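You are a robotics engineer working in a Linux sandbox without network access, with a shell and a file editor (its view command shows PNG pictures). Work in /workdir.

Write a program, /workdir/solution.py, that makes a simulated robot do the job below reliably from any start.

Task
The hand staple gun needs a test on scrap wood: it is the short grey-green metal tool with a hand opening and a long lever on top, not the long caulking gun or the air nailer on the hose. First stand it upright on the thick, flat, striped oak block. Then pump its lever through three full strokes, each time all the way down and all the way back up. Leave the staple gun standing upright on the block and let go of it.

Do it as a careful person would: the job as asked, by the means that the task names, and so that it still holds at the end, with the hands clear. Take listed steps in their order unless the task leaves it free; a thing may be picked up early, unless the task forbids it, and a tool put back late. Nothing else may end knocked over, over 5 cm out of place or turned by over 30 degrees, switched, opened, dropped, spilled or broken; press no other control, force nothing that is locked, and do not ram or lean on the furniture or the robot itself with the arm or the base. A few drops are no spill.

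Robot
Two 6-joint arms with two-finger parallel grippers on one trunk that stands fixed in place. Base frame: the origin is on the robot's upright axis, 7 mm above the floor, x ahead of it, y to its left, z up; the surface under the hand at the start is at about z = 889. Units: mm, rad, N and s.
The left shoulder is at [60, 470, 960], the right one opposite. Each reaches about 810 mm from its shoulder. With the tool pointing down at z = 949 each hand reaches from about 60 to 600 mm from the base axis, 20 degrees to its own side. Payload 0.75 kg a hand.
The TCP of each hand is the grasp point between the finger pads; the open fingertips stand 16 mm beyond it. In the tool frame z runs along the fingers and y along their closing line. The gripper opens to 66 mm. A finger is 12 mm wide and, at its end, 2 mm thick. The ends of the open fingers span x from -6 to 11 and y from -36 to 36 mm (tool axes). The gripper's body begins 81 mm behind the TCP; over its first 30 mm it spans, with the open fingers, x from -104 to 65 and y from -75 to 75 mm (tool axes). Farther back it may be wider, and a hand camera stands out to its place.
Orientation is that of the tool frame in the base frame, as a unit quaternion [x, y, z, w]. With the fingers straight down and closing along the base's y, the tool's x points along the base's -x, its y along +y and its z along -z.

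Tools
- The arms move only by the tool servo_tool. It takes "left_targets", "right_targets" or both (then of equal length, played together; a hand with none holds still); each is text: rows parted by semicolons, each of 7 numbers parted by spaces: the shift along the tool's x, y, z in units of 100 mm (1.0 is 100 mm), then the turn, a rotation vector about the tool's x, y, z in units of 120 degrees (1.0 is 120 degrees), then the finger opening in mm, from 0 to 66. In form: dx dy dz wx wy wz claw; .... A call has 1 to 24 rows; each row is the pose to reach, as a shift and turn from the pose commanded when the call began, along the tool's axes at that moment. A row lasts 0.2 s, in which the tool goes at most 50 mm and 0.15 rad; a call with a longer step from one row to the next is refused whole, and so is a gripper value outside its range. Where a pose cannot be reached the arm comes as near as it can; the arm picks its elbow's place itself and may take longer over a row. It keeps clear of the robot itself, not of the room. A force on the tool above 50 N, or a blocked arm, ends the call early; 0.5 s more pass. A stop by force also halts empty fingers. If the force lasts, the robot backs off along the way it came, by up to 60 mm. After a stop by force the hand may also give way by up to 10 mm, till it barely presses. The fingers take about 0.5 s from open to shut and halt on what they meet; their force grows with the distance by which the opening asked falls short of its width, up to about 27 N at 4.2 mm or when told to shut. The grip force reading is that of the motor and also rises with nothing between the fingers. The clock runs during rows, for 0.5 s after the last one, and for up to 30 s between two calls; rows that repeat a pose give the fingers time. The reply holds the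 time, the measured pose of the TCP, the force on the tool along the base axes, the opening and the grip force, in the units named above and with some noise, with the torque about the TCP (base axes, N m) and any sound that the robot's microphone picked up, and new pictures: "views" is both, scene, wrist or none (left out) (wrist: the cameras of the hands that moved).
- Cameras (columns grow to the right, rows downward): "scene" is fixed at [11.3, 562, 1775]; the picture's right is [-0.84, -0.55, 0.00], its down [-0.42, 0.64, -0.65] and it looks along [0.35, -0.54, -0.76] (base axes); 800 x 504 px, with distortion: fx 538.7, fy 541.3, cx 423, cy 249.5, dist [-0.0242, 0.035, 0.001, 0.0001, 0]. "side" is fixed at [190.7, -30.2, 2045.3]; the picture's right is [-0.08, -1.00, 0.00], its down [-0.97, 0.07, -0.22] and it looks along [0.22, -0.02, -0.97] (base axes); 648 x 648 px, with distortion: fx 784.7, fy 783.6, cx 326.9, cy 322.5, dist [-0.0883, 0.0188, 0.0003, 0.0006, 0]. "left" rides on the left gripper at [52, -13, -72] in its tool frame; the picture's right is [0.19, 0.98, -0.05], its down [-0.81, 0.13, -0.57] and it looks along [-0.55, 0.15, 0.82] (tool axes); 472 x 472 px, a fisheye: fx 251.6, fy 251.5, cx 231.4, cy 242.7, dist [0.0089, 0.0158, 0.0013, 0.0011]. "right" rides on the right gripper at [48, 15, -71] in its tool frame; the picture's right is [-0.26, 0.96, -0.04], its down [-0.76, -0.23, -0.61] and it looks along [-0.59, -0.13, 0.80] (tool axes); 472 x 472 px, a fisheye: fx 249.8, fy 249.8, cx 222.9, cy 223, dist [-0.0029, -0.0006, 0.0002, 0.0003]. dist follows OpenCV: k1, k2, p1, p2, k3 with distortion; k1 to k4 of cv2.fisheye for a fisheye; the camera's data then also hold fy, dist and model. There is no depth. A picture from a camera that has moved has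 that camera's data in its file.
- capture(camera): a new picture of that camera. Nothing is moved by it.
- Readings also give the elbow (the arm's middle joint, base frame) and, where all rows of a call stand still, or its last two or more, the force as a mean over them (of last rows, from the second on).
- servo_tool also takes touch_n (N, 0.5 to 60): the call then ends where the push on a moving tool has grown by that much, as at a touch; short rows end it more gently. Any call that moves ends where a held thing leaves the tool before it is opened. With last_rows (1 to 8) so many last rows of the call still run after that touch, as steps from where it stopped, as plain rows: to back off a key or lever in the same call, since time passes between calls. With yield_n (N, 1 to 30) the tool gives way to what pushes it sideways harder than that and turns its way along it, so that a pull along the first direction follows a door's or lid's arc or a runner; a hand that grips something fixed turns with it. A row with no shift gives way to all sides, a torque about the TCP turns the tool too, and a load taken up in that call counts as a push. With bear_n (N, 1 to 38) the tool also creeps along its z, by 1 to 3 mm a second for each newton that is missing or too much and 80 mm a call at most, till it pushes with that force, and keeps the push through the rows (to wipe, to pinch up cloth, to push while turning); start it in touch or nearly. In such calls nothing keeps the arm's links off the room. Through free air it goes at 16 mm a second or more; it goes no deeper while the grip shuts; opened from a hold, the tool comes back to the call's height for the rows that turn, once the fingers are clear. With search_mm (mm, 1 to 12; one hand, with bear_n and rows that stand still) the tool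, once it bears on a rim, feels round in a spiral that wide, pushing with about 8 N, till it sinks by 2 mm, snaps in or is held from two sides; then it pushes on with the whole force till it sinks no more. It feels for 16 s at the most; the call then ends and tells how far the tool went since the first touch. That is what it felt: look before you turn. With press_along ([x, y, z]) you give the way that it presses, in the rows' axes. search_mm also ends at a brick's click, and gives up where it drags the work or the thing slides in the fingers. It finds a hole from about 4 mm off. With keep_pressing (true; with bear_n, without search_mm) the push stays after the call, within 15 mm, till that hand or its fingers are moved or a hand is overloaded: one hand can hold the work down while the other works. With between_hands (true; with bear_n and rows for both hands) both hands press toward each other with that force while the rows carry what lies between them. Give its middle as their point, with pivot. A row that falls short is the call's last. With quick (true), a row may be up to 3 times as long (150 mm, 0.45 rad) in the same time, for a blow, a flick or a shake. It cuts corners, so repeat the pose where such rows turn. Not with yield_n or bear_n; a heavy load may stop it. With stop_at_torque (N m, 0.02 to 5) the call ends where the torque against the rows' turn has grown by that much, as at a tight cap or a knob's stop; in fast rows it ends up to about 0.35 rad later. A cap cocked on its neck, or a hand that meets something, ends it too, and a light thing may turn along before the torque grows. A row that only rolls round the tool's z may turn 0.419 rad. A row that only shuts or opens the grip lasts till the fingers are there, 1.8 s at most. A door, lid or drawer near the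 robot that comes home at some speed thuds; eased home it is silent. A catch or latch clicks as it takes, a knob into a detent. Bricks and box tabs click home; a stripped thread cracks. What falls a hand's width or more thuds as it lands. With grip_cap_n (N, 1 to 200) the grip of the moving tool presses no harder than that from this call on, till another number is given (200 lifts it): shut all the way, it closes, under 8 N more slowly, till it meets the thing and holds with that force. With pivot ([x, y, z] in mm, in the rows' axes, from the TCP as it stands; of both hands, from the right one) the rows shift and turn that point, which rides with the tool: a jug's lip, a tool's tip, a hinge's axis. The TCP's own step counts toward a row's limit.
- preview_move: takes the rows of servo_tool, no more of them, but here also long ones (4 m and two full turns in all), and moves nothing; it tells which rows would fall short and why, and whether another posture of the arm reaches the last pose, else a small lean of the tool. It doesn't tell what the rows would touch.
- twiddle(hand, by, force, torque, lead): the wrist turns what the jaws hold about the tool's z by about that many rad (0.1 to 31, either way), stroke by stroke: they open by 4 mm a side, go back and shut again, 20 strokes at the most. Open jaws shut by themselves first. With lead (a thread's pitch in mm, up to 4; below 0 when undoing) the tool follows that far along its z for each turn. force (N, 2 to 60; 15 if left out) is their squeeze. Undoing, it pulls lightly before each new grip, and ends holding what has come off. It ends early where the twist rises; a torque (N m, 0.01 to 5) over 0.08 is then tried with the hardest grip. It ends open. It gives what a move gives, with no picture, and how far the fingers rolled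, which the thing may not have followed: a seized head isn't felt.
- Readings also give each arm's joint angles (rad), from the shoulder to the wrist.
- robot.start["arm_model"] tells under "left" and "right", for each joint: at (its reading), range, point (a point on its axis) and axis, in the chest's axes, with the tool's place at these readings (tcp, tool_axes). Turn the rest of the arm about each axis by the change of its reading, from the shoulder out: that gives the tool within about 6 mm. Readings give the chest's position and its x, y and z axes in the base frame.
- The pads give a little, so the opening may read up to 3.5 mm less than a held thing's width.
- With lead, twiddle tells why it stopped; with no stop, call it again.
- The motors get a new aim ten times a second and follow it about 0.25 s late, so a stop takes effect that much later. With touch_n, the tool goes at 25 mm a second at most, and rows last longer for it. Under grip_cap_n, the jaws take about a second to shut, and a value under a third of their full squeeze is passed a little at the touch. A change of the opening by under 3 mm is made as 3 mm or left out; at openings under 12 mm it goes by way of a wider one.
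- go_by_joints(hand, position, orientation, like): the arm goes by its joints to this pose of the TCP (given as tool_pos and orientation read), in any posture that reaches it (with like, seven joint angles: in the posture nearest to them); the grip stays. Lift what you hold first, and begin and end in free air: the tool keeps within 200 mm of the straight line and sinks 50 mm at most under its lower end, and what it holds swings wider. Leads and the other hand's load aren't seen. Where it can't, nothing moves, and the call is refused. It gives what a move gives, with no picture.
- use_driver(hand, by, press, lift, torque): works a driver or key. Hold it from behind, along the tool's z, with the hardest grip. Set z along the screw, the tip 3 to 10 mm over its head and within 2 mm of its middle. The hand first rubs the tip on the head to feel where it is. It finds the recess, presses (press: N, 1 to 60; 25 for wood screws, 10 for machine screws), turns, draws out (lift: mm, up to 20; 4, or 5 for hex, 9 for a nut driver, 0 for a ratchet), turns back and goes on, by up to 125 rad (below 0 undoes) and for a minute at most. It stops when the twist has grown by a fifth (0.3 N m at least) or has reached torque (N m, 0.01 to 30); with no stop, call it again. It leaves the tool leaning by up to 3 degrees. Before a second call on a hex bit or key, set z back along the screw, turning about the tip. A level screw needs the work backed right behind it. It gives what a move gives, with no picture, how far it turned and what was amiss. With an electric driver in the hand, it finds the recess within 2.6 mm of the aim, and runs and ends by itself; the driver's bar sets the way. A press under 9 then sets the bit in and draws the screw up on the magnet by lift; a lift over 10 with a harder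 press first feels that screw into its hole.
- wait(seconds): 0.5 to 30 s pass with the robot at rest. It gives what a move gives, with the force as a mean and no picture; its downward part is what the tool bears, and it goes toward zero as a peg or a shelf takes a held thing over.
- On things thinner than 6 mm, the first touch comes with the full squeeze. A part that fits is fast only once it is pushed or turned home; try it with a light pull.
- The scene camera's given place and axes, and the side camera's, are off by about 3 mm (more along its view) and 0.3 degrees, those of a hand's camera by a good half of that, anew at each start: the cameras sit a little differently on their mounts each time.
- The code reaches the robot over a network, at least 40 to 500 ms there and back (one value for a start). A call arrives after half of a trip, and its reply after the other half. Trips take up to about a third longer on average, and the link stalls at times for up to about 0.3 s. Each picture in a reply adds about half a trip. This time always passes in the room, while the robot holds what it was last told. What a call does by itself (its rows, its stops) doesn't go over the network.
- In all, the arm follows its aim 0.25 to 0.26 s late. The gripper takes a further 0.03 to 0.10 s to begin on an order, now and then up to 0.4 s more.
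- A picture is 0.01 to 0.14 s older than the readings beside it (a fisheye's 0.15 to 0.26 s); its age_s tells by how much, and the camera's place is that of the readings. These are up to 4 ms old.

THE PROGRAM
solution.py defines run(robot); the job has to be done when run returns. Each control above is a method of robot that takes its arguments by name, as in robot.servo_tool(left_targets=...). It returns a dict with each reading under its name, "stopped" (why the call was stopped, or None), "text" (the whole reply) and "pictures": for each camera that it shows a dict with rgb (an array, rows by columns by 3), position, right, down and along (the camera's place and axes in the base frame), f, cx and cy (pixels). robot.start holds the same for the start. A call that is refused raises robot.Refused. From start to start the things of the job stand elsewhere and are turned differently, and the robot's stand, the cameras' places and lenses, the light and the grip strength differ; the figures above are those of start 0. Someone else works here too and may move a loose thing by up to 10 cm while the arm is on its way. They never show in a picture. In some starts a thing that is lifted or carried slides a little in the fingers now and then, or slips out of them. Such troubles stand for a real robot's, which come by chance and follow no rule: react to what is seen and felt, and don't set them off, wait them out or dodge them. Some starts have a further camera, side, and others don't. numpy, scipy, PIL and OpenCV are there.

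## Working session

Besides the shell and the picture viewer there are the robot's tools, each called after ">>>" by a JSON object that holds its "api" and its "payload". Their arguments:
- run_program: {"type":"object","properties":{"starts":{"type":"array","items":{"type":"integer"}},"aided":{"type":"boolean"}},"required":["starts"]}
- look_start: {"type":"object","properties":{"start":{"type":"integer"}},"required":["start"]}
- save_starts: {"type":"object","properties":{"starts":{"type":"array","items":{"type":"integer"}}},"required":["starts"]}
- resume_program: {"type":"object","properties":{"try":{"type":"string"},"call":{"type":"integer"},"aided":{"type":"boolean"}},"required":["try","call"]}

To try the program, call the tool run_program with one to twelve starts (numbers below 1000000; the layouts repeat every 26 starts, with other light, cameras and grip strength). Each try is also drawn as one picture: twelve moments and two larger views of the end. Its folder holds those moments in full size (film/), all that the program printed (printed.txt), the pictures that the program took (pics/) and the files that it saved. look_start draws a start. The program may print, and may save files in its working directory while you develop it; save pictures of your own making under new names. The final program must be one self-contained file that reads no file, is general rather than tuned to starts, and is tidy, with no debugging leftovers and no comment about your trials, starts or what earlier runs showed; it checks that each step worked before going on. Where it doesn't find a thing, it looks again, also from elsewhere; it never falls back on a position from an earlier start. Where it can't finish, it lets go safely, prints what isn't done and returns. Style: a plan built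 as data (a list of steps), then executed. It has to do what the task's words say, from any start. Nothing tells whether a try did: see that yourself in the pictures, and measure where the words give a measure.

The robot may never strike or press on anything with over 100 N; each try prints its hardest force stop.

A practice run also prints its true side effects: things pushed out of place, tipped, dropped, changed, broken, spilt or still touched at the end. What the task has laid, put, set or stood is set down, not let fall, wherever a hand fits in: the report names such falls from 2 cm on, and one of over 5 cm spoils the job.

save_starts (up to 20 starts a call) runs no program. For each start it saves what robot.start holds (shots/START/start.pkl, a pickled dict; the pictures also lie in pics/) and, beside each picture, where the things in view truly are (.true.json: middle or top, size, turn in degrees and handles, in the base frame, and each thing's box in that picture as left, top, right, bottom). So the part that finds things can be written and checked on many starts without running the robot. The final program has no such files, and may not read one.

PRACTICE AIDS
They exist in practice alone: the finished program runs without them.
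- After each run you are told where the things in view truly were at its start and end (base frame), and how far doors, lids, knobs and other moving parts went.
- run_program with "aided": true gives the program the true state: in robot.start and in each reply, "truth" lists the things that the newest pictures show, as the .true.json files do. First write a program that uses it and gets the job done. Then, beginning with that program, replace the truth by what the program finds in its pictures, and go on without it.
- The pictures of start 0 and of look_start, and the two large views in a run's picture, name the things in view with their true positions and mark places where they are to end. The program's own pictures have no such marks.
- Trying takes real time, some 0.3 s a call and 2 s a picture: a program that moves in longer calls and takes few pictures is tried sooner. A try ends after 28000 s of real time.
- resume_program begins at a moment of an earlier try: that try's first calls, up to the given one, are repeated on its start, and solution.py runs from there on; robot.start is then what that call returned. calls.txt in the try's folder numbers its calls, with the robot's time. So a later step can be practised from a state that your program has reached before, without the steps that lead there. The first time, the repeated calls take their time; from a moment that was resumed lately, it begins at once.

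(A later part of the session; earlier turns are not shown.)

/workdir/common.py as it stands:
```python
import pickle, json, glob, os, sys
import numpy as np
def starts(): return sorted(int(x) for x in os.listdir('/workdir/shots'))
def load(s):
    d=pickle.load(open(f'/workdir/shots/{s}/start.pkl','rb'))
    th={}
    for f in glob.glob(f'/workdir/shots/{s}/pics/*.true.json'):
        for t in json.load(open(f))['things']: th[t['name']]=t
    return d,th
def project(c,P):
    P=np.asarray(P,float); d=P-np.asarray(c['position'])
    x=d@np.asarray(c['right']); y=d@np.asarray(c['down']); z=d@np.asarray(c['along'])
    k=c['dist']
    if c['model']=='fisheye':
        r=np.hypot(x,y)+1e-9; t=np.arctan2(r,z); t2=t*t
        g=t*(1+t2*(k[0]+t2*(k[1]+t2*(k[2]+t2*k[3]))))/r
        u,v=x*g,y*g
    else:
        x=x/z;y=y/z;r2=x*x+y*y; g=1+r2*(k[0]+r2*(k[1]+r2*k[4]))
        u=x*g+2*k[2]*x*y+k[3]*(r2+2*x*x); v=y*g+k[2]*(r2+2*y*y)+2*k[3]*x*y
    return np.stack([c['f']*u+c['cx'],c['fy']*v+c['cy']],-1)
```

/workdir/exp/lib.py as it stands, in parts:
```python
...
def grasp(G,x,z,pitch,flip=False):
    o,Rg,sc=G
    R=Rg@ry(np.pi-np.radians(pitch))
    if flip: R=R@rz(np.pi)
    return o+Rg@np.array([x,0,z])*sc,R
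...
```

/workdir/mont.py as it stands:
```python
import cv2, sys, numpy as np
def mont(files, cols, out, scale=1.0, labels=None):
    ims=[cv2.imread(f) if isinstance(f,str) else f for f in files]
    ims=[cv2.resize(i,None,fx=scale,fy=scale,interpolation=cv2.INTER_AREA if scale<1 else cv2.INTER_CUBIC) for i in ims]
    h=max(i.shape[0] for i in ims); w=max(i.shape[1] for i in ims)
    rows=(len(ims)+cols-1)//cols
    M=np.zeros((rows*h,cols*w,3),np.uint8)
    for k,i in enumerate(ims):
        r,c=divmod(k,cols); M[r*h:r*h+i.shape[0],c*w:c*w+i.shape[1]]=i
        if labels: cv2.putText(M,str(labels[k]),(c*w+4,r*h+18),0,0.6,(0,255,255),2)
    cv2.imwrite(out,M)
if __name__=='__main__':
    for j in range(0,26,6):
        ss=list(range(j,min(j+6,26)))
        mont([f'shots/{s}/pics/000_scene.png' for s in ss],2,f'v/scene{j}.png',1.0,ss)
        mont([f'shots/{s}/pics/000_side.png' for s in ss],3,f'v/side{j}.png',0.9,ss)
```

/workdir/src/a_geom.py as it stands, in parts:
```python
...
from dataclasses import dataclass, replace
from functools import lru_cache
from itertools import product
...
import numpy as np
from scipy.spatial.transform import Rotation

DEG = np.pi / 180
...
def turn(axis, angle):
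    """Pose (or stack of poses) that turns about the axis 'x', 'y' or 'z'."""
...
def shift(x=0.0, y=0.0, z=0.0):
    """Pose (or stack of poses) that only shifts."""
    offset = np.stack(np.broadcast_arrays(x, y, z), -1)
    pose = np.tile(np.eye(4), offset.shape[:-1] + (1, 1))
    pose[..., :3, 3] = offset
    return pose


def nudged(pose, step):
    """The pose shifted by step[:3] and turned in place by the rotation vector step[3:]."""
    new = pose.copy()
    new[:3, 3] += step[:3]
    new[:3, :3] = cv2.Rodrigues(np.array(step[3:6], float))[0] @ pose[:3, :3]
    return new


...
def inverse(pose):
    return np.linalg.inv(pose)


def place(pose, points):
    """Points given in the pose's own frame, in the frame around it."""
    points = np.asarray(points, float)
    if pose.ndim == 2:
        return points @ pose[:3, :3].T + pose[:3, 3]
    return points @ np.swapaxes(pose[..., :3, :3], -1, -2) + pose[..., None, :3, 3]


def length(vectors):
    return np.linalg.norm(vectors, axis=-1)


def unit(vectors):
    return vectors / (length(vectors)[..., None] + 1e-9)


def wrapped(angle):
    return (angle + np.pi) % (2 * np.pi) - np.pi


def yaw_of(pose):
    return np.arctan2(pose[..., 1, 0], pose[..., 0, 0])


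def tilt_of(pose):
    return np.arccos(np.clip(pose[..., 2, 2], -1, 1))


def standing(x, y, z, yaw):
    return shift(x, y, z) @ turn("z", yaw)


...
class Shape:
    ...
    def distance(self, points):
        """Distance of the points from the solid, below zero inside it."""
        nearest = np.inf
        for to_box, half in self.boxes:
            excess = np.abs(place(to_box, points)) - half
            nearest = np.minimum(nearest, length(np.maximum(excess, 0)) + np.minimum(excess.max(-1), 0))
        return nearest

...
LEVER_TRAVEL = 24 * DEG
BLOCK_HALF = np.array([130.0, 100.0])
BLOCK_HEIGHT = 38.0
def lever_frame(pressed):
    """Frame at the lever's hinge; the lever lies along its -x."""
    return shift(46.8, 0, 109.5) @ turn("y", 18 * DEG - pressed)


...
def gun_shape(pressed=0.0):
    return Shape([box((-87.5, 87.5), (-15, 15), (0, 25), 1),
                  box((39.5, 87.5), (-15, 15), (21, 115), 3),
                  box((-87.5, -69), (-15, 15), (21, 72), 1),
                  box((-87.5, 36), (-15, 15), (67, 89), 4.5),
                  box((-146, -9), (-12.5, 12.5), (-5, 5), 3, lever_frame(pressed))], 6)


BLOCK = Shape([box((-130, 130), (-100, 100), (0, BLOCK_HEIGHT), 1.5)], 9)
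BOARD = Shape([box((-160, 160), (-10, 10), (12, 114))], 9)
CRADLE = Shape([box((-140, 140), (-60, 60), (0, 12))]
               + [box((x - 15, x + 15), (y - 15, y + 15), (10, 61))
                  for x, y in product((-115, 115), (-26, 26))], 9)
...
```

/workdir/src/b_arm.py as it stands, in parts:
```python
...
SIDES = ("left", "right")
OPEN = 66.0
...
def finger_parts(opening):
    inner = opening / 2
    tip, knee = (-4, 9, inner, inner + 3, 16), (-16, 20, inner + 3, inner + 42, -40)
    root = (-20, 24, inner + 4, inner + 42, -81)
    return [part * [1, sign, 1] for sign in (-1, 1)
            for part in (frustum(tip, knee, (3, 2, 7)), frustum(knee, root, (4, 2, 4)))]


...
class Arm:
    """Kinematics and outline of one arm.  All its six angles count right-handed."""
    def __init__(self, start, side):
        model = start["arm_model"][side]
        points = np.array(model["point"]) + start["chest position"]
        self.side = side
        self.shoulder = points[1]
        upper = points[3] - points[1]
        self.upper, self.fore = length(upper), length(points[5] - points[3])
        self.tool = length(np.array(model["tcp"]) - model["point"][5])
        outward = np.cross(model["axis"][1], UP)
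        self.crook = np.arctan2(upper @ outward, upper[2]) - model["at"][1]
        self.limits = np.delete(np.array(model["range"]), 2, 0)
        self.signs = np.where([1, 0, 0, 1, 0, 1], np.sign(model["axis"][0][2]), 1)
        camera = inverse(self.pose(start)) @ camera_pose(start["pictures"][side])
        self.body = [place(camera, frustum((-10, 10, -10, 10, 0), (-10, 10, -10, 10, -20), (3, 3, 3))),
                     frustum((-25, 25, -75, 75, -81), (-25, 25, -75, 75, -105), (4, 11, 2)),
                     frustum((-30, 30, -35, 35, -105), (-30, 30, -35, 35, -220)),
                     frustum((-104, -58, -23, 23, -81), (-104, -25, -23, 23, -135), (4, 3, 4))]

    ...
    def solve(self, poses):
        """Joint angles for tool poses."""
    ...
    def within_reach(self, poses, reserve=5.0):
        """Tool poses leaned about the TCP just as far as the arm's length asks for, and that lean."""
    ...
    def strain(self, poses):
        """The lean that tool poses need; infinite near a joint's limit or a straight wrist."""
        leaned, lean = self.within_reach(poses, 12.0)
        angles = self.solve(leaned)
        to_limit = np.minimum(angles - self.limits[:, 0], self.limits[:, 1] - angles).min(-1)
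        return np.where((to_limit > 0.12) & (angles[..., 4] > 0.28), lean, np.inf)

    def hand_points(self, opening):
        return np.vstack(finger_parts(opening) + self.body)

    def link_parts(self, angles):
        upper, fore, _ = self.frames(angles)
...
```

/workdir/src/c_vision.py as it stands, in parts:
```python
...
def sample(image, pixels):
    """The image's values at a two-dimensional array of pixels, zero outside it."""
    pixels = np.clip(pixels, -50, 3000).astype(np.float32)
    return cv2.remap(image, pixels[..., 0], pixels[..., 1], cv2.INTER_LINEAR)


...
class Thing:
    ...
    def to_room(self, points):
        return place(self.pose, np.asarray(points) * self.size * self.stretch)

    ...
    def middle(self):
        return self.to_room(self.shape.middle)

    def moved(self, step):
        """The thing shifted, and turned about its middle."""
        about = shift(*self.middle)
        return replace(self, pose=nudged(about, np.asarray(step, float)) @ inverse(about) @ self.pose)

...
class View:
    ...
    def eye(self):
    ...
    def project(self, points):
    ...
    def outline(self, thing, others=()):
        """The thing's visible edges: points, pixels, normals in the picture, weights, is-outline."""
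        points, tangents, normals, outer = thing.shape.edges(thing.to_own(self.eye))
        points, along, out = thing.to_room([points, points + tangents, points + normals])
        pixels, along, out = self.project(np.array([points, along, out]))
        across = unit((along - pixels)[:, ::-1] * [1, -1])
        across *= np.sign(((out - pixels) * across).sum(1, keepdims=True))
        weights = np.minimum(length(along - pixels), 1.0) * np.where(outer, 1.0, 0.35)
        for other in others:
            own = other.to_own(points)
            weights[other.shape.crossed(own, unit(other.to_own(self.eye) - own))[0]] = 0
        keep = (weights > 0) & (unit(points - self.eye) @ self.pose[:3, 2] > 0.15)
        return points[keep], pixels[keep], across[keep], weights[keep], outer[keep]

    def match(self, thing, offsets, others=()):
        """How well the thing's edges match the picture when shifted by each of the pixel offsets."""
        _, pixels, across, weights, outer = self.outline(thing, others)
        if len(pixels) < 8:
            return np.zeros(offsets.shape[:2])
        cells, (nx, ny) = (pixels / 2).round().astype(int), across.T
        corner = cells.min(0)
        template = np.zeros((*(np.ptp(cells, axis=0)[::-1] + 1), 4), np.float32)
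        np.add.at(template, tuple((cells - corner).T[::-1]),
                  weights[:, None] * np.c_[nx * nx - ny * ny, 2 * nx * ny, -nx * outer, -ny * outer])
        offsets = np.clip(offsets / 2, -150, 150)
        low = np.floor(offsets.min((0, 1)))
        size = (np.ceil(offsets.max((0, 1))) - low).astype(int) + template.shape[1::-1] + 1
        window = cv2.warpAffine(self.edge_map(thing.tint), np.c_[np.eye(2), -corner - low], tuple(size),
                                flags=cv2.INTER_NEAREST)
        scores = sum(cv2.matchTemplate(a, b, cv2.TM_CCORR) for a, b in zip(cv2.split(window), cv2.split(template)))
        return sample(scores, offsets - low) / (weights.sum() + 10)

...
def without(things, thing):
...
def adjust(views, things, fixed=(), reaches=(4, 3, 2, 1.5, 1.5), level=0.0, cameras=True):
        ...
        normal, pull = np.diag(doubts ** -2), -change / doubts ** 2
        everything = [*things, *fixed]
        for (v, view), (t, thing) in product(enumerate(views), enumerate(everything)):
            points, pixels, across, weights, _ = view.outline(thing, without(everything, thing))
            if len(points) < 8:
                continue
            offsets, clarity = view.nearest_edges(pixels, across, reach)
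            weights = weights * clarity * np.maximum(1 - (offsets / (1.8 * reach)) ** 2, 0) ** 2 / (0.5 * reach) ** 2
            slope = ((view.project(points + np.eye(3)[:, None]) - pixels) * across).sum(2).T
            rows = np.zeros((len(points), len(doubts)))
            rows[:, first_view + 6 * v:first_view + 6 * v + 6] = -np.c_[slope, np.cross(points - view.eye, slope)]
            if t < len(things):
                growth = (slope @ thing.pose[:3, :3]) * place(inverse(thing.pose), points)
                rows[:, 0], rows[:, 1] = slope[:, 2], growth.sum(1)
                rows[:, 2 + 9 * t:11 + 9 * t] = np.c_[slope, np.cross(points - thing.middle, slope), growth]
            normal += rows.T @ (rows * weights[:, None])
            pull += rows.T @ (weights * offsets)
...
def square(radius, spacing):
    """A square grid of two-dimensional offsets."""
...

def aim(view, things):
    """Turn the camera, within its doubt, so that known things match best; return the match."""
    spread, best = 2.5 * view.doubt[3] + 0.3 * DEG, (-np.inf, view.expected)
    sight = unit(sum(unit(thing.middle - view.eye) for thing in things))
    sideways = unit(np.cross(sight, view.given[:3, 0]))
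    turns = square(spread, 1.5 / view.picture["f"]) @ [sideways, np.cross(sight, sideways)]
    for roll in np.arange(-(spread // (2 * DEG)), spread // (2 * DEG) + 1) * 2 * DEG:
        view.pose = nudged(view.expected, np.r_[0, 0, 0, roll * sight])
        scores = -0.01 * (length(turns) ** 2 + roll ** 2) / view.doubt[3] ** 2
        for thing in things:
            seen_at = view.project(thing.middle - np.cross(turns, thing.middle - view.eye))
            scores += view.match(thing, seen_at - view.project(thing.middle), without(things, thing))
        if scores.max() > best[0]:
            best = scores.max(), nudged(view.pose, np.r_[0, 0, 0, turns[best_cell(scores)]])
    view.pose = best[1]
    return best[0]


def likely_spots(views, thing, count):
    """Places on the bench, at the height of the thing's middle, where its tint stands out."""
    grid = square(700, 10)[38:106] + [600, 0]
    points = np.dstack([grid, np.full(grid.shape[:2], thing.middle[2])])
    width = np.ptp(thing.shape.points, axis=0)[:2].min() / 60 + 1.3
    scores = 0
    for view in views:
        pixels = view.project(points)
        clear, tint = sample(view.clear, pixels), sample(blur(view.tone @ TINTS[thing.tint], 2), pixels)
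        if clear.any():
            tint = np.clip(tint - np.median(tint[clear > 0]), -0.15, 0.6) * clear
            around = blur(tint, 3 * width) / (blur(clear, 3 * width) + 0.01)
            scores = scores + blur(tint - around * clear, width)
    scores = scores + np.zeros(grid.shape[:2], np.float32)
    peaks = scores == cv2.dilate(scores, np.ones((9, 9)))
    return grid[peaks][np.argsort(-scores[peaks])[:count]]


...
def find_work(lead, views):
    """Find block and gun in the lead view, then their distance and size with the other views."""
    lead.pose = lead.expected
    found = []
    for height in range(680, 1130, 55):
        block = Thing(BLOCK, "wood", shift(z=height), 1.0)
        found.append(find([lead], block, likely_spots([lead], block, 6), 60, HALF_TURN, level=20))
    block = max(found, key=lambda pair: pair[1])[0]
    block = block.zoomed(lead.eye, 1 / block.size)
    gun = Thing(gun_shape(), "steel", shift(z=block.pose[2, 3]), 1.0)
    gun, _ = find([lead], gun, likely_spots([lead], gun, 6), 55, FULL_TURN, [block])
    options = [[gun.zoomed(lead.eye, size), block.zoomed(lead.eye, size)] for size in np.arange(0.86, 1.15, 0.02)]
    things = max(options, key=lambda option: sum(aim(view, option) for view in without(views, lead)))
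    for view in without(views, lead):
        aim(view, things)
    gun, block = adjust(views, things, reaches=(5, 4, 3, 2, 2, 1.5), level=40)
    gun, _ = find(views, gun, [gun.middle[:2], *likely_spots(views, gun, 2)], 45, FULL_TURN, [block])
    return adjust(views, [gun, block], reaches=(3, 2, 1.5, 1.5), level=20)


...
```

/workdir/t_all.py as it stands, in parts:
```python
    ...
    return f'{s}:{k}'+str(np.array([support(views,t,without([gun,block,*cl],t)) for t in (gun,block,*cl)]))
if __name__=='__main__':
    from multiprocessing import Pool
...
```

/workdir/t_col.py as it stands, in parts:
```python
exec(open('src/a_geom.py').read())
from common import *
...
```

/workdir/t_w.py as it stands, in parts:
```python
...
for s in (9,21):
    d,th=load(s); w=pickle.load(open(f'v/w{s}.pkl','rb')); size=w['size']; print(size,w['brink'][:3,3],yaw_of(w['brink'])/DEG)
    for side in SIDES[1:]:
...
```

```bash
cd /workdir && sed -i 's/(-104, -25, -23, 23, -135), (4, 3, 4))/(-104, -25, -23, 23, -135), (8, 3, 5))/' src/b_arm.py && cat > src/d_plan.py <<'E'


# ---------------------------------------------------------------- planning

FOOTPRINT = np.array([(x, y, 0.0) for x, y in product(np.linspace(-87.5, 87.5, 9), (-15, 15))])
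GUN_HULL = gun_shape().points[::7]
GUN_TOP = 160.0
PRESS_RADIUS = 122.0                    # from the lever's hinge to where it is pressed
CARRY_HEIGHT = 12.0


class Setback(Exception):
    """Something did not turn out as planned."""


def lacking(value, wanted, scale):
    """A cost that grows as the value falls short of what is wanted."""
    return (np.maximum(wanted - value, 0) / scale) ** 2


@dataclass
class Room:
    """What has been seen.  Its methods judge poses, or stacks of poses, of the gun."""
    gun: Thing
    block: Thing
    clutter: list
    brink: np.ndarray

    @property
    def size(self):
        return self.gun.size

    @property
    def bench_top(self):
        return self.block.pose[2, 3]

    @property
    def block_top(self):
        return self.bench_top + BLOCK_HEIGHT * self.size

    def beyond_block(self, poses):
        points = place(inverse(self.block.pose) @ poses, FOOTPRINT * self.size)
        return (np.abs(points[..., :2]) - BLOCK_HALF * self.size).max(-1)

    def block_margin(self, poses):
        return -self.beyond_block(poses).max(-1)

    def block_gap(self, poses):
        return self.beyond_block(poses).min(-1)

    def brink_margin(self, poses):
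        return place(inverse(self.brink), poses[..., :3, 3])[..., 0]

    def ground(self, pose):
        return self.block_top if self.block_margin(pose) > -40 and self.block_gap(pose) < 0 else self.bench_top

    def gun_is_placed(self):
        pose = self.gun.pose
        return self.block_margin(pose) > 3 and abs(pose[2, 3] - self.block_top) < 8 and tilt_of(pose) < 6 * DEG

    @cached_property
    def clutter_field(self):
        corner = np.r_[self.clutter[0].middle[:2] - 330, self.bench_top]
        cells = corner + 6 * np.moveaxis(np.indices((111, 111, 34)), 0, -1)
        return corner, np.min([thing.distance(cells) for thing in self.clutter], 0)

    def clearance(self, poses, points):
        """Distance from the clutter of a body that is given by its points."""
        if not self.clutter:
            return np.full(poses.shape[:-2], np.inf)
        corner, field = self.clutter_field
        cells = np.clip(np.rint((place(poses, points) - corner) / 6).astype(int), 0, np.array(field.shape) - 1)
        return field[tuple(np.moveaxis(cells, -1, 0))].min(-1)


@dataclass(frozen=True, eq=False)
class Grasp:
    hand: Arm
    pose: np.ndarray                    # of the tool, in the gun's frame
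    balanced: bool                      # near the centre of gravity, so that the gun can be lifted
    cost: float


def grasps_for(hand, size):
    """Ways to hold the gun across its width, by the lever or by the head."""
    gun, body = Thing(gun_shape(), "steel", np.eye(4), size), np.vstack(hand.body)
    spots = [*place(lever_frame(0), [(-radius, 0, 0) for radius in (130, 58, 41, 24)]), (68, 0, 102)]
    for spot, pitch, roll in product(np.array(spots), np.arange(-72, 73, 8) * DEG, (0, np.pi)):
        pose = shift(*spot * size) @ turn("y", np.pi - pitch) @ turn("z", roll) @ shift(z=6)
        gap, off_centre = gun.distance(place(pose, body)).min(), abs(spot[0] - 8)
        balanced = off_centre < 20
        if gap > 9 and (balanced or pitch * spot[0] <= 0):
            cost = lacking(gap, 25, 12) + (pitch / (50 * DEG)) ** 2 + min(off_centre / 25, 2)
            yield Grasp(hand, pose, balanced, cost)


def press_point(gun_poses, size, pressed):
    """Where the fingertips bear on the lever when it is pressed that far."""
    return place(gun_poses, size * place(lever_frame(pressed), [[-PRESS_RADIUS, 0, 5]]))[..., 0, :]


def fingertip(poses):
    """The spot of the shut fingers' end that bears on a level surface, as an offset from the TCP."""
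    x, z = poses[..., :3, 0], poses[..., :3, 2]
    return 16 * z + (2.5 - 6 * np.clip(4 * x[..., 2:], -1, 1)) * x


def with_tip_at(poses, points):
    poses = poses.copy()
    poses[..., :3, 3] = points - fingertip(poses)
    return poses


@dataclass(frozen=True, eq=False)
class Press:
    """A way to press the lever with the shut fingertips."""
    hand: Arm
    pitch: float
    roll: float

    def pose(self, gun_poses, size, pressed=0.0):
        way = press_point(gun_poses, size, 0.0) - self.hand.shoulder
        tool = turn("z", np.arctan2(way[..., 1], way[..., 0])) @ turn("y", np.pi - self.pitch) @ turn("z", self.roll)
        return with_tip_at(tool, press_point(gun_poses, size, pressed))

    def cost(self, gun_poses, room):
        top, bottom = self.pose(gun_poses, room.size), self.pose(gun_poses, room.size, LEVER_TRAVEL)
        lean = self.hand.strain(np.array([shift(z=20) @ top, bottom, shift(z=-90) @ bottom])).max(0)
        way = top[..., :3, 3] - self.hand.shoulder
        crosswise = np.sin(np.arctan2(way[..., 1], way[..., 0]) - yaw_of(gun_poses))
        cost = np.where(lean > 0, np.inf, (self.pitch / (50 * DEG)) ** 2 + 0.2 * abs(self.roll) + 1.5 * crosswise ** 2
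                        + (length(way) / 750) ** 6)
        fine, body = np.isfinite(cost), np.vstack(self.hand.body)[::2]
        gap = np.inf
        for tool, pressed in ((top, 0.0), (bottom, LEVER_TRAVEL)):
            own = place(inverse(gun_poses[fine]) @ tool[fine], body) / room.size
            gap = np.minimum(gap, gun_shape(pressed).distance(own).min(-1))
        cost[fine] += lacking(np.minimum(gap, room.clearance(bottom[fine], body)), 28, 6)
        return cost


def presses_for(hands):
    return [Press(*option) for option in product(hands, np.arange(0, 61, 12) * DEG, (0, np.pi / 2, -np.pi / 2))]


def best_press(room, hands):
    presses = presses_for(hands)
    costs = [press.cost(room.gun.pose[None], room)[0] for press in presses]
    return presses[np.argmin(costs)] if min(costs) < 15 else None


def route_poses(room, corners, heights):
    """Poses of the gun along corners (x, y, yaw): low over the bench, higher near the block."""
    along = np.r_[0, np.cumsum(length(np.diff(corners, axis=0) * [1, 1, 90]) + 1e-6)]
    stations = np.linspace(0, along[-1], int(along[-1] / 14) + 2)
    x, y, yaw = (np.interp(stations, along, column) for column in corners.T)
    near_block = np.clip((55 - room.block_gap(standing(x, y, 0, yaw))) / 30, 0, 1)
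    return standing(x, y, heights[0] + near_block * (heights[1] - heights[0]), yaw)


def route_cost(room, hand, hold, poses):
    tools = poses @ hold
    lean = hand.strain(tools)
    if lean.max() > 20 * DEG or np.abs(np.diff(hand.solve(hand.within_reach(tools)[0]), axis=0)).max() > 0.9:
        return np.inf
    gun_gap = room.clearance(poses, GUN_HULL * room.size)
    wanted = np.minimum(gun_gap[0] + 5 * np.arange(len(poses)), 35)
    worries = (lacking(gun_gap, wanted, 7), lacking(room.clearance(tools, hand.hull), 30, 7),
               lacking(room.brink_margin(poses), 40, 30), (lean / (9 * DEG)) ** 2,
               lacking(room.block_top + CARRY_HEIGHT, poses[:, 2, 3], 25))
    return 0.02 * len(poses) + sum(worry.max() + 0.05 * worry.sum() for worry in worries)


def find_route(room, grasp, start, goal):
    """The cheapest way found for the held gun from one standing pose to another: cost and poses."""
    first, last = (np.r_[pose[:2, 3], yaw_of(pose)] for pose in (start, goal))
    last[2] = first[2] + wrapped(last[2] - first[2])

    def judged(corners, heights):
        poses = route_poses(room, corners, heights)
        return route_cost(room, grasp.hand, grasp.pose, poses), poses, corners, heights

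    if not grasp.balanced:
        return judged(np.array([first, last]), np.full(2, start[2, 3] + 4))[:2]
    low = np.array([room.bench_top, room.block_top]) + CARRY_HEIGHT
    long_way = last - [0, 0, 2 * np.pi * np.sign(last[2] - first[2])]
    inward = np.outer([0, 1, 1, 0], np.r_[unit(grasp.hand.shoulder[:2] - (first + last)[:2] / 2), 0])
    best = min((judged(np.linspace(first, end, 4) + detour * inward, np.maximum(low, room.bench_top + height))
                for end, detour, height in product((last, long_way), (0, 70), (0, 85, 140))),
               key=lambda option: option[0])
    chance = np.random.default_rng(0)
    for spread in np.geomspace(60, 12, 120 * np.isfinite(best[0])):
        corners = best[2] + np.pad(chance.normal(size=(2, 3)) * spread * [1, 1, 1 / 120], ((1, 1), (0, 0)))
        best = min(best, judged(corners, low if chance.random() < 0.5 else best[3]), key=lambda option: option[0])
    return best[:2]


def resting_places(room):
    """Poses in which the gun may be stood: on the block, and on the bench on the way to it."""
    yaws = np.arange(0, 360, 12) * DEG
    x, y, yaw = np.meshgrid(np.arange(-108, 109, 12), np.arange(-84, 85, 12), yaws)
    on_block = (room.block.pose @ standing(x, y, BLOCK_HEIGHT * room.size, yaw)).reshape(-1, 4, 4)
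    ends = np.array([room.gun.middle, room.block.middle])
    low, high = ends.min(0), ends.max(0)
    x, y, yaw = np.meshgrid(np.arange(low[0] - 160, high[0] + 40, 20), np.arange(low[1] - 50, high[1] + 50, 20), yaws)
    on_bench = standing(x, y, room.bench_top, yaw).reshape(-1, 4, 4)
    poses = np.concatenate([on_block[room.block_margin(on_block) > 9], on_bench[room.block_gap(on_bench) > 14]])
    gap, brink = room.clearance(poses, GUN_HULL * room.size), room.brink_margin(poses)
    costs = (lacking(np.maximum(room.block_margin(poses), room.block_gap(poses)), 40, 15)
             + lacking(gap, 50, 15) + lacking(brink, 85, 20))
    keep = (gap > 15) & (brink > 42)
    return poses[keep], costs[keep]


def plan_moves(room, hands):
    """The moves, each a grasp and a pose for the gun, that bring it onto the block.

    Often no hand reaches both the gun and the block; then the gun is stood down on the way."""
    places, rest = resting_places(room)
    places, rest = np.concatenate([room.gun.pose[None], places]), np.r_[np.inf, rest]
    grasps = [grasp for hand in hands for grasp in grasps_for(hand, room.size)]
    balanced = np.array([grasp.balanced for grasp in grasps])
    lean = np.array([grasp.hand.strain(shift(z=8) @ places @ grasp.pose) for grasp in grasps]) / DEG
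    take = np.where(lean < 15, (lean / 6) ** 2, np.inf) + [[5 + grasp.cost] for grasp in grasps]
    put = np.where(lean < 7, (lean / 3.5) ** 2, np.inf) + rest

    def coordinates(poses):
        return np.concatenate([poses[..., :3, 3], 60 * poses[..., :2, 0]], -1)

    # Held off its centre of gravity, the gun is only slid along its own length.
    slid = places[:, None] @ shift(np.array([-170, -140, -110, -80, -50, 50, 80, 110, 140, 170]))
    miss, slides = cKDTree(coordinates(places)).query(coordinates(slid), 3)
    slides = np.where(miss < 20, slides, 0).reshape(len(places), -1)

    final, on_block = np.full(len(places), np.inf), (room.block_margin(places) > 9) & np.isfinite(rest)
    final[on_block] = np.min([press.cost(places[on_block], room) for press in presses_for(hands)], 0)
    to_go = final
    for _ in range(5):
        arrive = put + to_go
        onward = np.where(balanced[:, None], arrive.min(1, keepdims=True), np.full(put.shape, np.inf))
        for column in slides.T:
            onward[~balanced] = np.minimum(onward[~balanced], arrive[~balanced][:, column])
        to_go = np.minimum(final, (take + onward).min(0))

    moves, here = [], 0
    while not np.isfinite(final[here]) or final[here] > to_go[here]:
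        costs = take[:, here, None] + put + to_go + 0.002 * length(coordinates(places) - coordinates(places[here]))
        costs[np.ix_(~balanced, ~np.isin(np.arange(len(places)), slides[here]))] = np.inf
        for number in np.flatnonzero(np.isfinite(take[:, here])):
            costs[number] += crowding(room, grasps[number], places[here])
        best = np.inf, None, None
        for tries in range(60):
            number, there = np.unravel_index(np.argmin(costs), costs.shape)
            if costs[number, there] + 1 + 0.2 * tries >= best[0]:
                break
            cost = costs[number, there] + find_route(room, grasps[number], places[here], places[there])[0]
            best = min(best, (cost, number, there), key=lambda option: option[0])
            alike = length(coordinates(places) - coordinates(places[there])) < 50
            costs[:, alike] += 0.5
            costs[number, alike] = np.inf
        if best[1] is None or len(moves) > 5:
            raise Setback("no way found to bring the staple gun onto the block")
        here = best[2]
        moves.append((grasps[best[1]], places[here]))
    return moves


def crowding(room, grasp, gun_pose):
    """Cost of how near the open hand comes to the gun and to the clutter in this grasp."""
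    tool = grasp.hand.within_reach(gun_pose @ grasp.pose, 12.0)[0]
    to_gun = replace(room.gun, pose=gun_pose).distance(place(tool, np.vstack(grasp.hand.body))).min()
    return lacking(to_gun, 14, 4) + lacking(room.clearance(tool, grasp.hand.hull), 25, 7)
E
python - <<'E'
s=open('src/a_geom.py').read()
s=s.replace("from functools import lru_cache","from functools import cached_property, lru_cache").replace("from scipy.spatial.transform","from scipy.spatial import cKDTree\nfrom scipy.spatial.transform")
open('src/a_geom.py','w').write(s)
s=open('src/b_arm.py').read()
s=s.replace('''    def hand_points(self, opening):
        return np.vstack(finger_parts(opening) + self.body)

''','')
s=s.replace("(8, 3, 5))]\n","(8, 3, 5))]\n        self.hull = np.vstack(finger_parts(OPEN) + self.body)\n")
open('src/b_arm.py','w').write(s)
E
cat > t_plan.py <<'E'
from dev import *
def getroom(s):
    d,th=load(s); w=pickle.load(open(f'v/w{s}.pkl','rb')); z=w['size']
    return Room(Thing(gun_shape(),'steel',w['gun'],z),Thing(BLOCK,'wood',w['block'],z),[Thing(BOARD if b else CRADLE,'wood',p,z) for b,p in w['cl']],w['brink']),[Arm(d,h) for h in SIDES]
def gname(g): return '%s%s x%d p%d%s'%(g.hand.side[0].upper(),'lift' if g.balanced else 'slide',g.pose[0,3],round(np.arcsin(g.pose[0,2])/DEG),'f' if g.pose[1,1]<0 else '')
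def one(s):
    room,hands=getroom(s%100)
    if s>=100:
        r=np.random.default_rng(s)
        while True:
            g=room.gun.moved([*r.uniform(-70,70,2),0,0,0,r.uniform(-3.14,3.14)])
            if room.block_gap(g.pose)>15 and room.clearance(g.pose,GUN_HULL*room.size)>15 and place(inverse(room.brink),g.to_room(FOOTPRINT))[:,0].min()>0: break
        room=replace(room,gun=g)
    t0=time.time(); im=np.full((300,470,3),255,np.uint8)
    px=lambda p:np.stack([(450-p[...,1])*.45,(950-p[...,0])*.45],-1).astype(np.int32)
    for t in [room.block,*room.clutter]:
        for u,v in px(t.to_room(t.shape.points)): cv2.circle(im,(int(u),int(v)),1,(0,0,200) if t.shape is BOARD else (60,130,180),-1)
    cv2.polylines(im,[px(place(room.brink,[[0,-500,0],[0,800,0]]))],0,(200,200,0))
    def dg(P,c,w=1):
        cv2.polylines(im,[px(place(P,FOOTPRINT[[0,1,-1,-2]]*room.size))],1,c,w)
        if w>1: cv2.circle(im,tuple(int(k) for k in px(place(P,[70,0,0]))),5,c,-1)
    o=f'{s}:'; here=room.gun.pose
    try:
        mv=plan_moves(room,hands); o+=f' {time.time()-t0:.0f}s'
        for g,P in mv:
            c,R=find_route(room,g,here,P)
            o+=f' | {gname(g)} lean {g.hand.strain(here@g.pose)/DEG:.0f},{g.hand.strain(R@g.pose).max()/DEG:.0f},{g.hand.strain(P@g.pose)/DEG:.0f} c{c:.1f} h{R[:,2,3].max()-room.bench_top:.0f}'
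            for Q in R[::2]: dg(Q,(255,200,200) if g.hand.side=='left' else (180,230,180))
            here=P
        for g,P in mv: dg(P,(255,0,0) if g.hand.side=='left' else (0,140,0),2)
        p=best_press(replace(room,gun=replace(room.gun,pose=here)),hands)
        o+=f' | m{room.block_margin(here):.0f} press {p.hand.side[0]} {p.pitch/DEG:.0f} {p.roll/DEG:.0f} c{p.cost(here[None],room)[0]:.1f}'
    except Setback as e: o+=' FAIL'
    dg(room.gun.pose,(0,0,0),2)
    return o,im
if __name__=='__main__':
    from multiprocessing import Pool
    ss=[int(x) for x in sys.argv[1:]] or list(range(26)); ims=[]
    for o,im in Pool(2).imap(one,ss): print(o,flush=True); ims.append(im)
    mont(ims,5,'v/a.png',0.8,ss)
E
python t_plan.py 21 9
```

```text
21: 1s | Llift x7 p0 lean 0,0,0 c0.1 h12 | Llift x2 p-48 lean 0,1,0 c0.5 h48 | m33 press r 24 0 c1.3
9: FAIL
```

```bash
cd /workdir && python t_plan.py
```

```text
0: 2s | Rlift x19 p-56 lean 0,0,0 c0.5 h52 | m38 press r 12 0 c0.2
1: 1s | Llift x-6 p16 lean 4,5,0 c0.5 h12 | Rlift x3 p-48 lean 3,4,0 c0.7 h51 | m37 press r 36 0 c0.9
2: 1s | Llift x4 p-32 lean 0,0,0 c0.7 h48 | m34 press r 0 0 c0.4
3: 1s | Llift x3 p-40f lean 0,0,0 c0.5 h48 | m34 press r 24 0 c1.6
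4: 1s | Llift x-4 p40f lean 0,0,0 c0.3 h48 | Rlift x4 p-32f lean 0,0,0 c0.4 h48 | m35 press r 24 0 c0.6
5: 2s | Llift x7 p0f lean 0,0,0 c0.3 h12 | Rlift x6 p-8 lean 0,1,0 c0.9 h48 | m34 press r 0 0 c0.3
6: 2s | Llift x18 p-48f lean 0,1,0 c0.6 h49 | m35 press r 12 0 c1.6
7: 2s | Llift x9 p8 lean 12,14,0 c3.1 h12 | Rlift x20 p-56 lean 3,4,0 c0.8 h52 | m29 press r 36 0 c1.0
8: 2s | Llift x16 p-72 lean 0,0,0 c0.5 h47 | m34 press r 0 0 c1.5
9: FAIL
10: 2s | Llift x9 p8 lean 0,1,0 c0.2 h12 | Rlift x21 p-40 lean 0,0,0 c0.5 h52 | m42 press r 24 0 c0.4
11: 1s | Llift x2 p-56 lean 0,1,0 c0.5 h47 | m39 press r 12 0 c1.0
12: 2s | Llift x3 p-56 lean 0,2,1 c0.6 h51 | m26 press r 24 0 c1.7
13: 2s | Llift x20 p-48f lean 0,0,0 c0.8 h51 | m43 press r 36 0 c2.1
14: 2s | Llift x3 p-40 lean 0,1,0 c0.6 h48 | m35 press r 0 0 c0.6
15: 2s | Rlift x5 p-24f lean 0,2,0 c0.7 h52 | m39 press r 24 0 c0.5
16: 1s | Rslide x-77 p32 lean 0,0,0 c0.1 h4 | Rlift x-6 p24f lean 3,5,0 c0.7 h52 | m41 press r 24 0 c0.4
17: 1s | Llift x4 p-32 lean 3,4,0 c0.9 h47 | m30 press r 0 0 c0.8
18: 2s | Llift x4 p-32f lean 0,0,0 c0.3 h12 | Rlift x4 p-40 lean 0,2,0 c0.5 h51 | m40 press r 24 0 c0.4
19: 2s | Llift x-6 p16f lean 0,0,0 c0.7 h15 | Rlift x5 p-16 lean 0,0,0 c0.5 h48 | m35 press r 0 0 c0.1
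20: 1s | Llift x19 p-72 lean 0,1,0 c0.6 h52 | m30 press r 24 0 c1.5
21: 1s | Llift x7 p0 lean 0,0,0 c0.1 h12 | Llift x2 p-48 lean 0,1,0 c0.5 h48 | m33 press r 24 0 c1.3
22: FAIL
23: 2s | Llift x18 p-72 lean 0,2,1 c0.7 h51 | m28 press r 12 0 c1.7
24: 2s | Llift x21 p-48 lean 0,0,0 c0.5 h53 | m27 press r 12 0 c1.6
25: 1s | Rlift x19 p-64 lean 0,1,0 c0.6 h51 | m42 press r 24 0 c0.6
```

View /workdir/v/a.png

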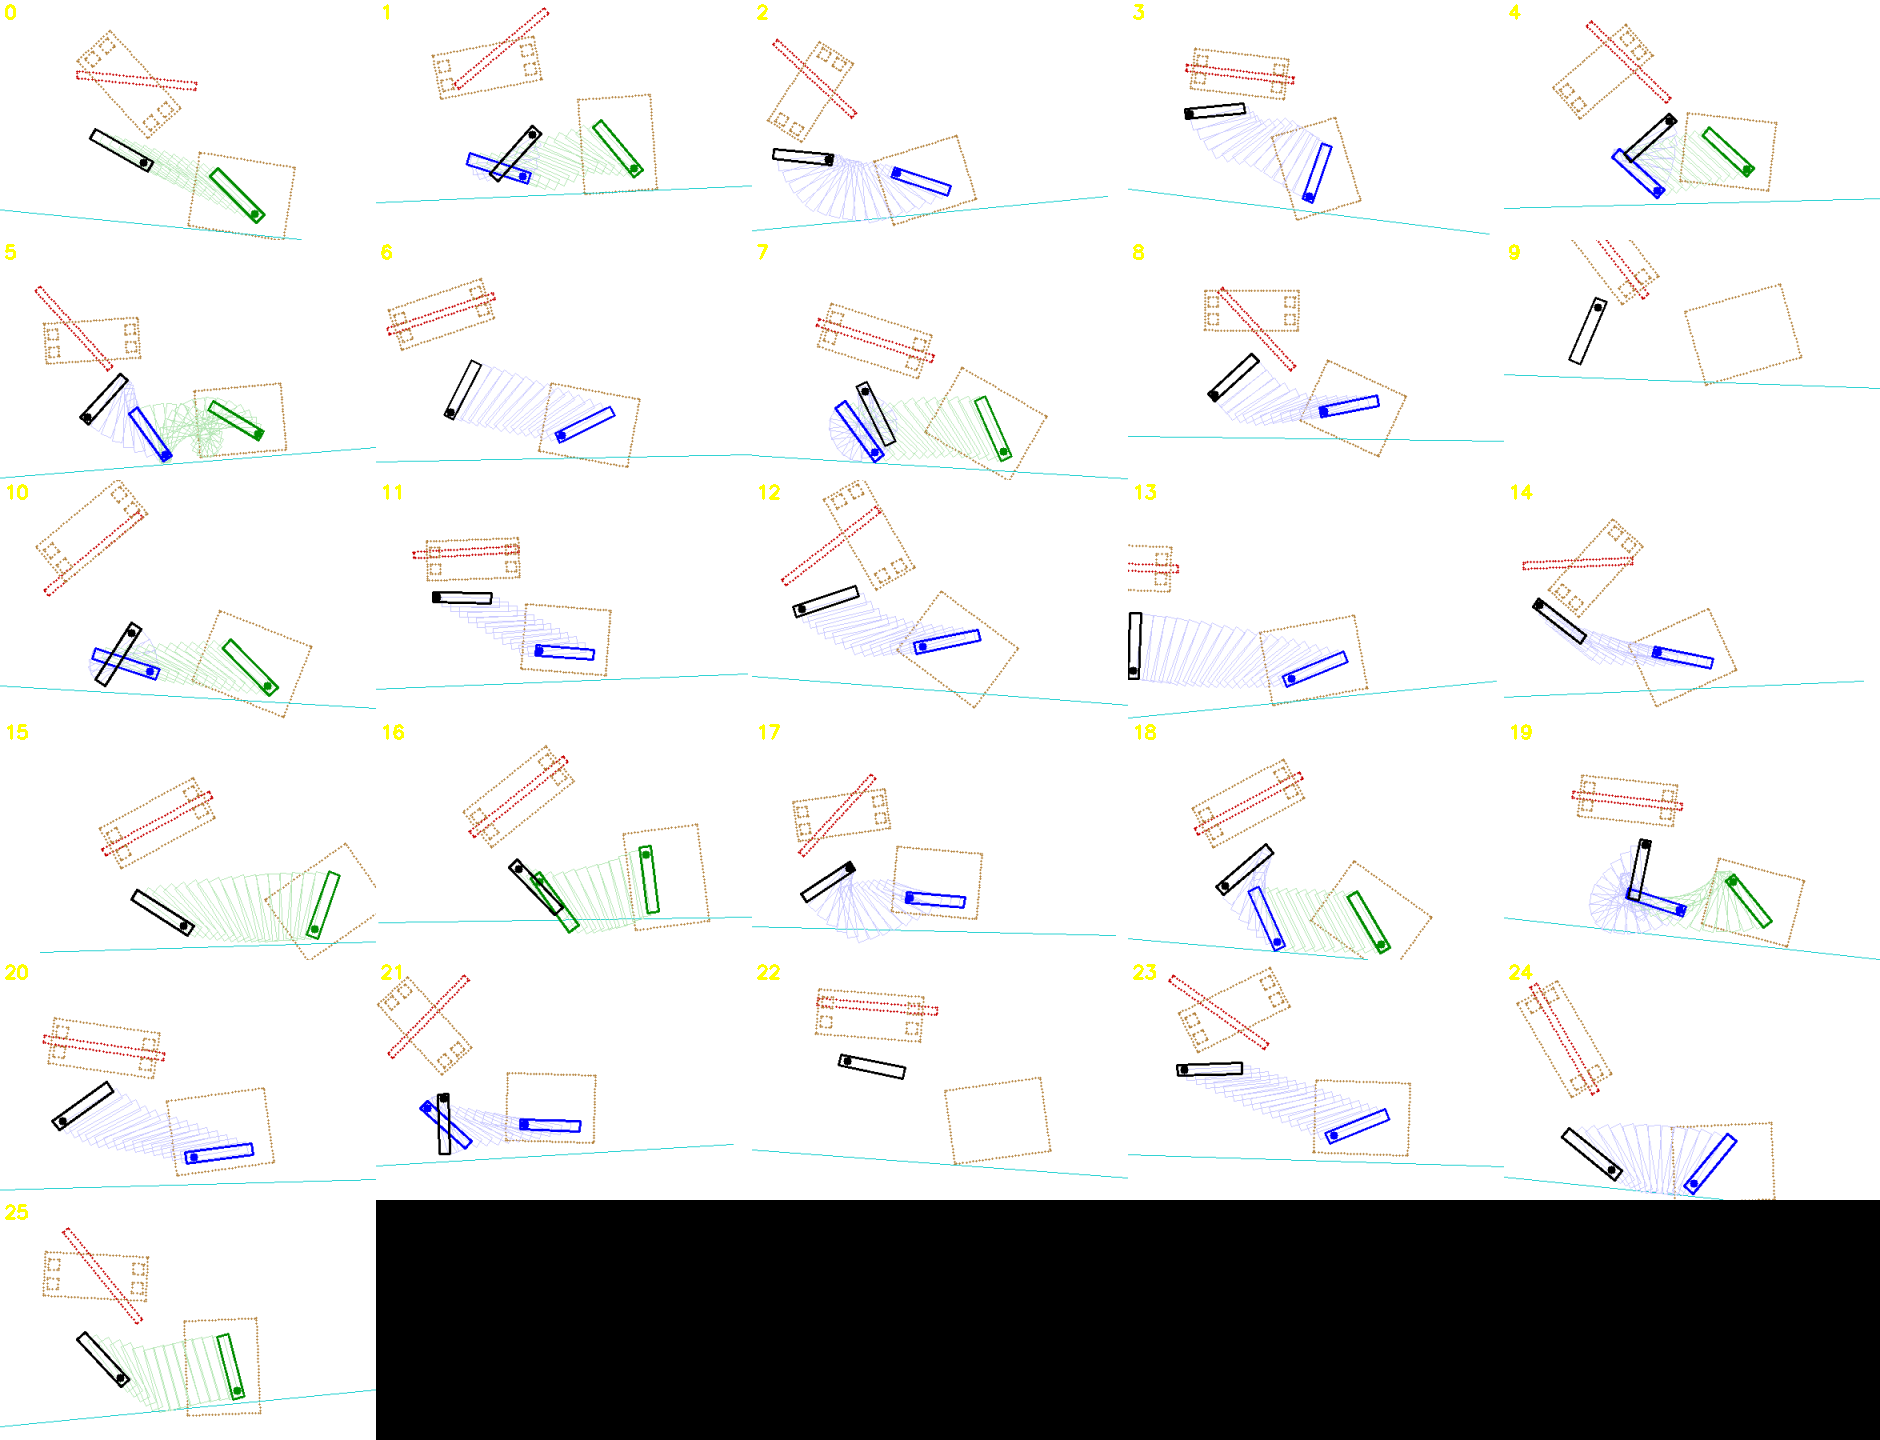

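```bash
cd /workdir && df -h . | tail -1 && ls runs/007_start59/pics | head -30 | tr '\n' ' '
python - <<'E'
s=open('src/c_vision.py').read()
s=s.replace('''        """The thing's visible edges: points, pixels, normals in the picture, weights, is-outline."""''','''        """The thing's visible edges: points, pixels, normals in the picture, weights, is-outline.

        A normal is a pixel long, or from close by as long as a millimetre looks."""''')
s=s.replace('''        weights = np.minimum(length(along - pixels), 1.0) * np.where(outer, 1.0, 0.35)
''','''        across *= np.maximum(self.picture["f"] / length(points - self.eye), 1)[:, None]
        weights = np.minimum(length(along - pixels), 1.0) * np.where(outer, 1.0, 0.35)
''')
s=s.replace("cells, (nx, ny) = (pixels / 2).round().astype(int), across.T","cells, (nx, ny) = (pixels / 2).round().astype(int), unit(across).T")
s=s.replace("slope = ((view.project(points + np.eye(3)[:, None]) - pixels) * across).sum(2).T","slope = (((view.project(points + np.eye(3)[:, None]) - pixels) * across).sum(2) / length(across) ** 2).T")
a=s.index("def aim(view"); b=s.index("def likely_spots")
s=s[:a]+'''def best_step(views, things, others, pivot, doubt):
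    """The step about the pivot, within the doubt, that lays the things best on the edges; its match."""
    chance, probes = np.random.default_rng(0), []
    for view, thing in product(views, things):
        parts = view.outline(thing, without([*things, *others], thing))
        near = sample(view.clear, parts[1][:, None] + square(20, 20).reshape(-1, 2)).any(1) if len(parts[1]) else []
        chosen = chance.permutation(np.flatnonzero(near))[:110]
        if len(chosen) >= 8:
            points, pixels, across, weights, outer = (part[chosen] for part in parts)
            motions = np.array([step[:3] + np.cross(step[3:], points - pivot) for step in np.diag(doubt)])
            slopes = (view.project(points + motions) - view.project(points - motions)) / 2
            nx, ny = unit(across).T
            wanted = np.c_[nx * nx - ny * ny, 2 * nx * ny, -nx * outer, -ny * outer] * weights[:, None]
            probes.append((view.edge_map(thing.tint), pixels, slopes.reshape(6, -1), wanted / (weights.sum() + 10)))
    trials = np.vstack([np.zeros(6), chance.normal(size=(9000, 6))])
    for spread in (0.3, 0.18, 0.1, 0.05, 0.0):
        scores = -0.008 * length(trials) ** 2
        for edge_map, pixels, slopes, wanted in probes:
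            edges = sample(edge_map, (pixels + (trials @ slopes).reshape(len(trials), -1, 2)) / 2)
            scores += edges.reshape(len(trials), -1) @ wanted.astype(np.float32).ravel()
        elite = trials[np.argsort(-scores)[:60]]
        trials = np.vstack([elite, np.repeat(elite, 30, 0) + spread * chance.normal(size=(1800, 6))])
    return trials[0] * doubt, scores.max()


def aim(view, things, others=()):
    """Set the camera, within its doubt, so that known things match best; return the match."""
    view.pose = view.expected
    step, score = best_step([view], things, others, view.eye, view.doubt)
    view.pose = nudged(view.pose, -step)
    return score


'''+s[b:]
s=s.replace("np.arange(0.86, 1.15, 0.02)]","np.arange(0.88, 1.13, 0.02)]")
s=s.replace('''    def moved(self, step):
        """The thing shifted, and turned about its middle."""
        about = shift(*self.middle)
''','''    def moved(self, step, pivot=None):
        """The thing shifted, and turned about the pivot or else its middle."""
        about = shift(*(self.middle if pivot is None else pivot))
''')
open('src/c_vision.py','w').write(s)
E
python t_vis.py '006*' '007*[0-4]' | cut -c1-170
```

```text
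/dev/vda        252G  2.1G   80G   3% /
000_left.json 000_left.png 000_right.json 000_right.png 000_scene.json 000_scene.png 000_side.json 000_side.png 003_scene.json 003_scene.png 004_right.json 004_right.png 005_left.json 005_left.png 006_side.json 006_side.png 16 lead 0 t 8 2 6 sup [0.89 0.88 0.86 0.93 0.77 0.89][0.57 0.78] gun [-1.1  0.6  1.3 -0.2] blk [-0.6  1.1  1.3  0.3] s -0.009
24 lead 0 t 9 2 6 sup [0.84 0.85 0.79 0.87 0.88 0.93][0.77 0.73] gun [ 2.6  1.4 -2.1  0.3] blk [ 3.6  0.4 -2.1  0.7] s -0.005
3 lead 0 t 12 2 10 sup [0.84 0.85 0.81 0.92 0.85 0.88][0.48 0.65] gun [ 0.8  2.  -4.3 -0.2] blk [ 1.2  0.9 -4.3 -0.1] s -0.004
4 lead 0 t 24 2 10 sup [0.79 0.72 0.84 0.89 0.88 0.92][0.79 0.72] gun [ 1.3  1.  -0.9 -0.3] blk [ 1.3  0.7 -0.9 -0.6] s -0.002
8 lead 0 t 10 2 7 sup [0.88 0.7  0.85 0.93 0.84 0.88][0.88 0.73] gun [-1.1  1.3  2.2  0.1] blk [-0.   2.9  2.2  0.4] s -0.012
9 lead 0 t 12 2 8 sup [0.85 0.77 0.74 0.93 0.8  0.89][0.73 0.46] gun [ 1.7  1.4 -0.7  0.6] blk [ 3.3  1.5 -0.7  0.3] s -0.010
52 lead 0 t 10 2 8 sup [0.89 0.9  0.8  0.93 0.86 0.9 ][0.71 0.64] gun [ 5.7 -0.7 -4.4 -0.7] blk [ 4.8 -2.7 -4.4 -0.1] s -0.005
53 lead 0 t 10 2 6 sup [0.88 0.82 0.85 0.93 0.74 0.88][0.68 0.76] gun [ 2.  -0.3 -0.1  0.4] blk [ 2.1 -0.8 -0.1  0.5] s -0.013
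60 lead 0 t 10 2 8 sup [0.87 0.71 0.83 0.84 0.8  0.89][0.81 0.76] gun [-1.6 -0.   4.6 -0. ] blk [-1.9 -0.2  4.6  0.2] s -0.009
61 lead 0 t 10 2 7 sup [0.84 0.48 0.   0.92 0.24 0.85][0.71 0.42] gun [-2.   1.5 -4.1  0.9] blk [ 1.   3.1 -4.1  0.5] s -0.008
64 lead 0 t 9 2 8 sup [0.89 0.83 0.69 0.93 0.85 0.9 ][0.58 0.36] gun [-0.6 -0.2  0.7 -0.1] blk [-1.8  1.5  0.7  0.2] s -0.006
73 lead 0 t 9 2 6 sup [0.89 0.86 0.86 0.94 0.83 0.87][0.76 0.61] gun [ 0.1 -4.2  1.2 -0.7] blk [-1.  -3.2  1.2  0.3] s -0.006
74 lead 0 t 10 2 8 sup [0.81 0.84 0.74 0.95 0.85 0.91][0.54 0.71] gun [-2.2 -4.   0.1  0.6] blk [-0.4 -3.   0.1 -0.1] s -0.010
```

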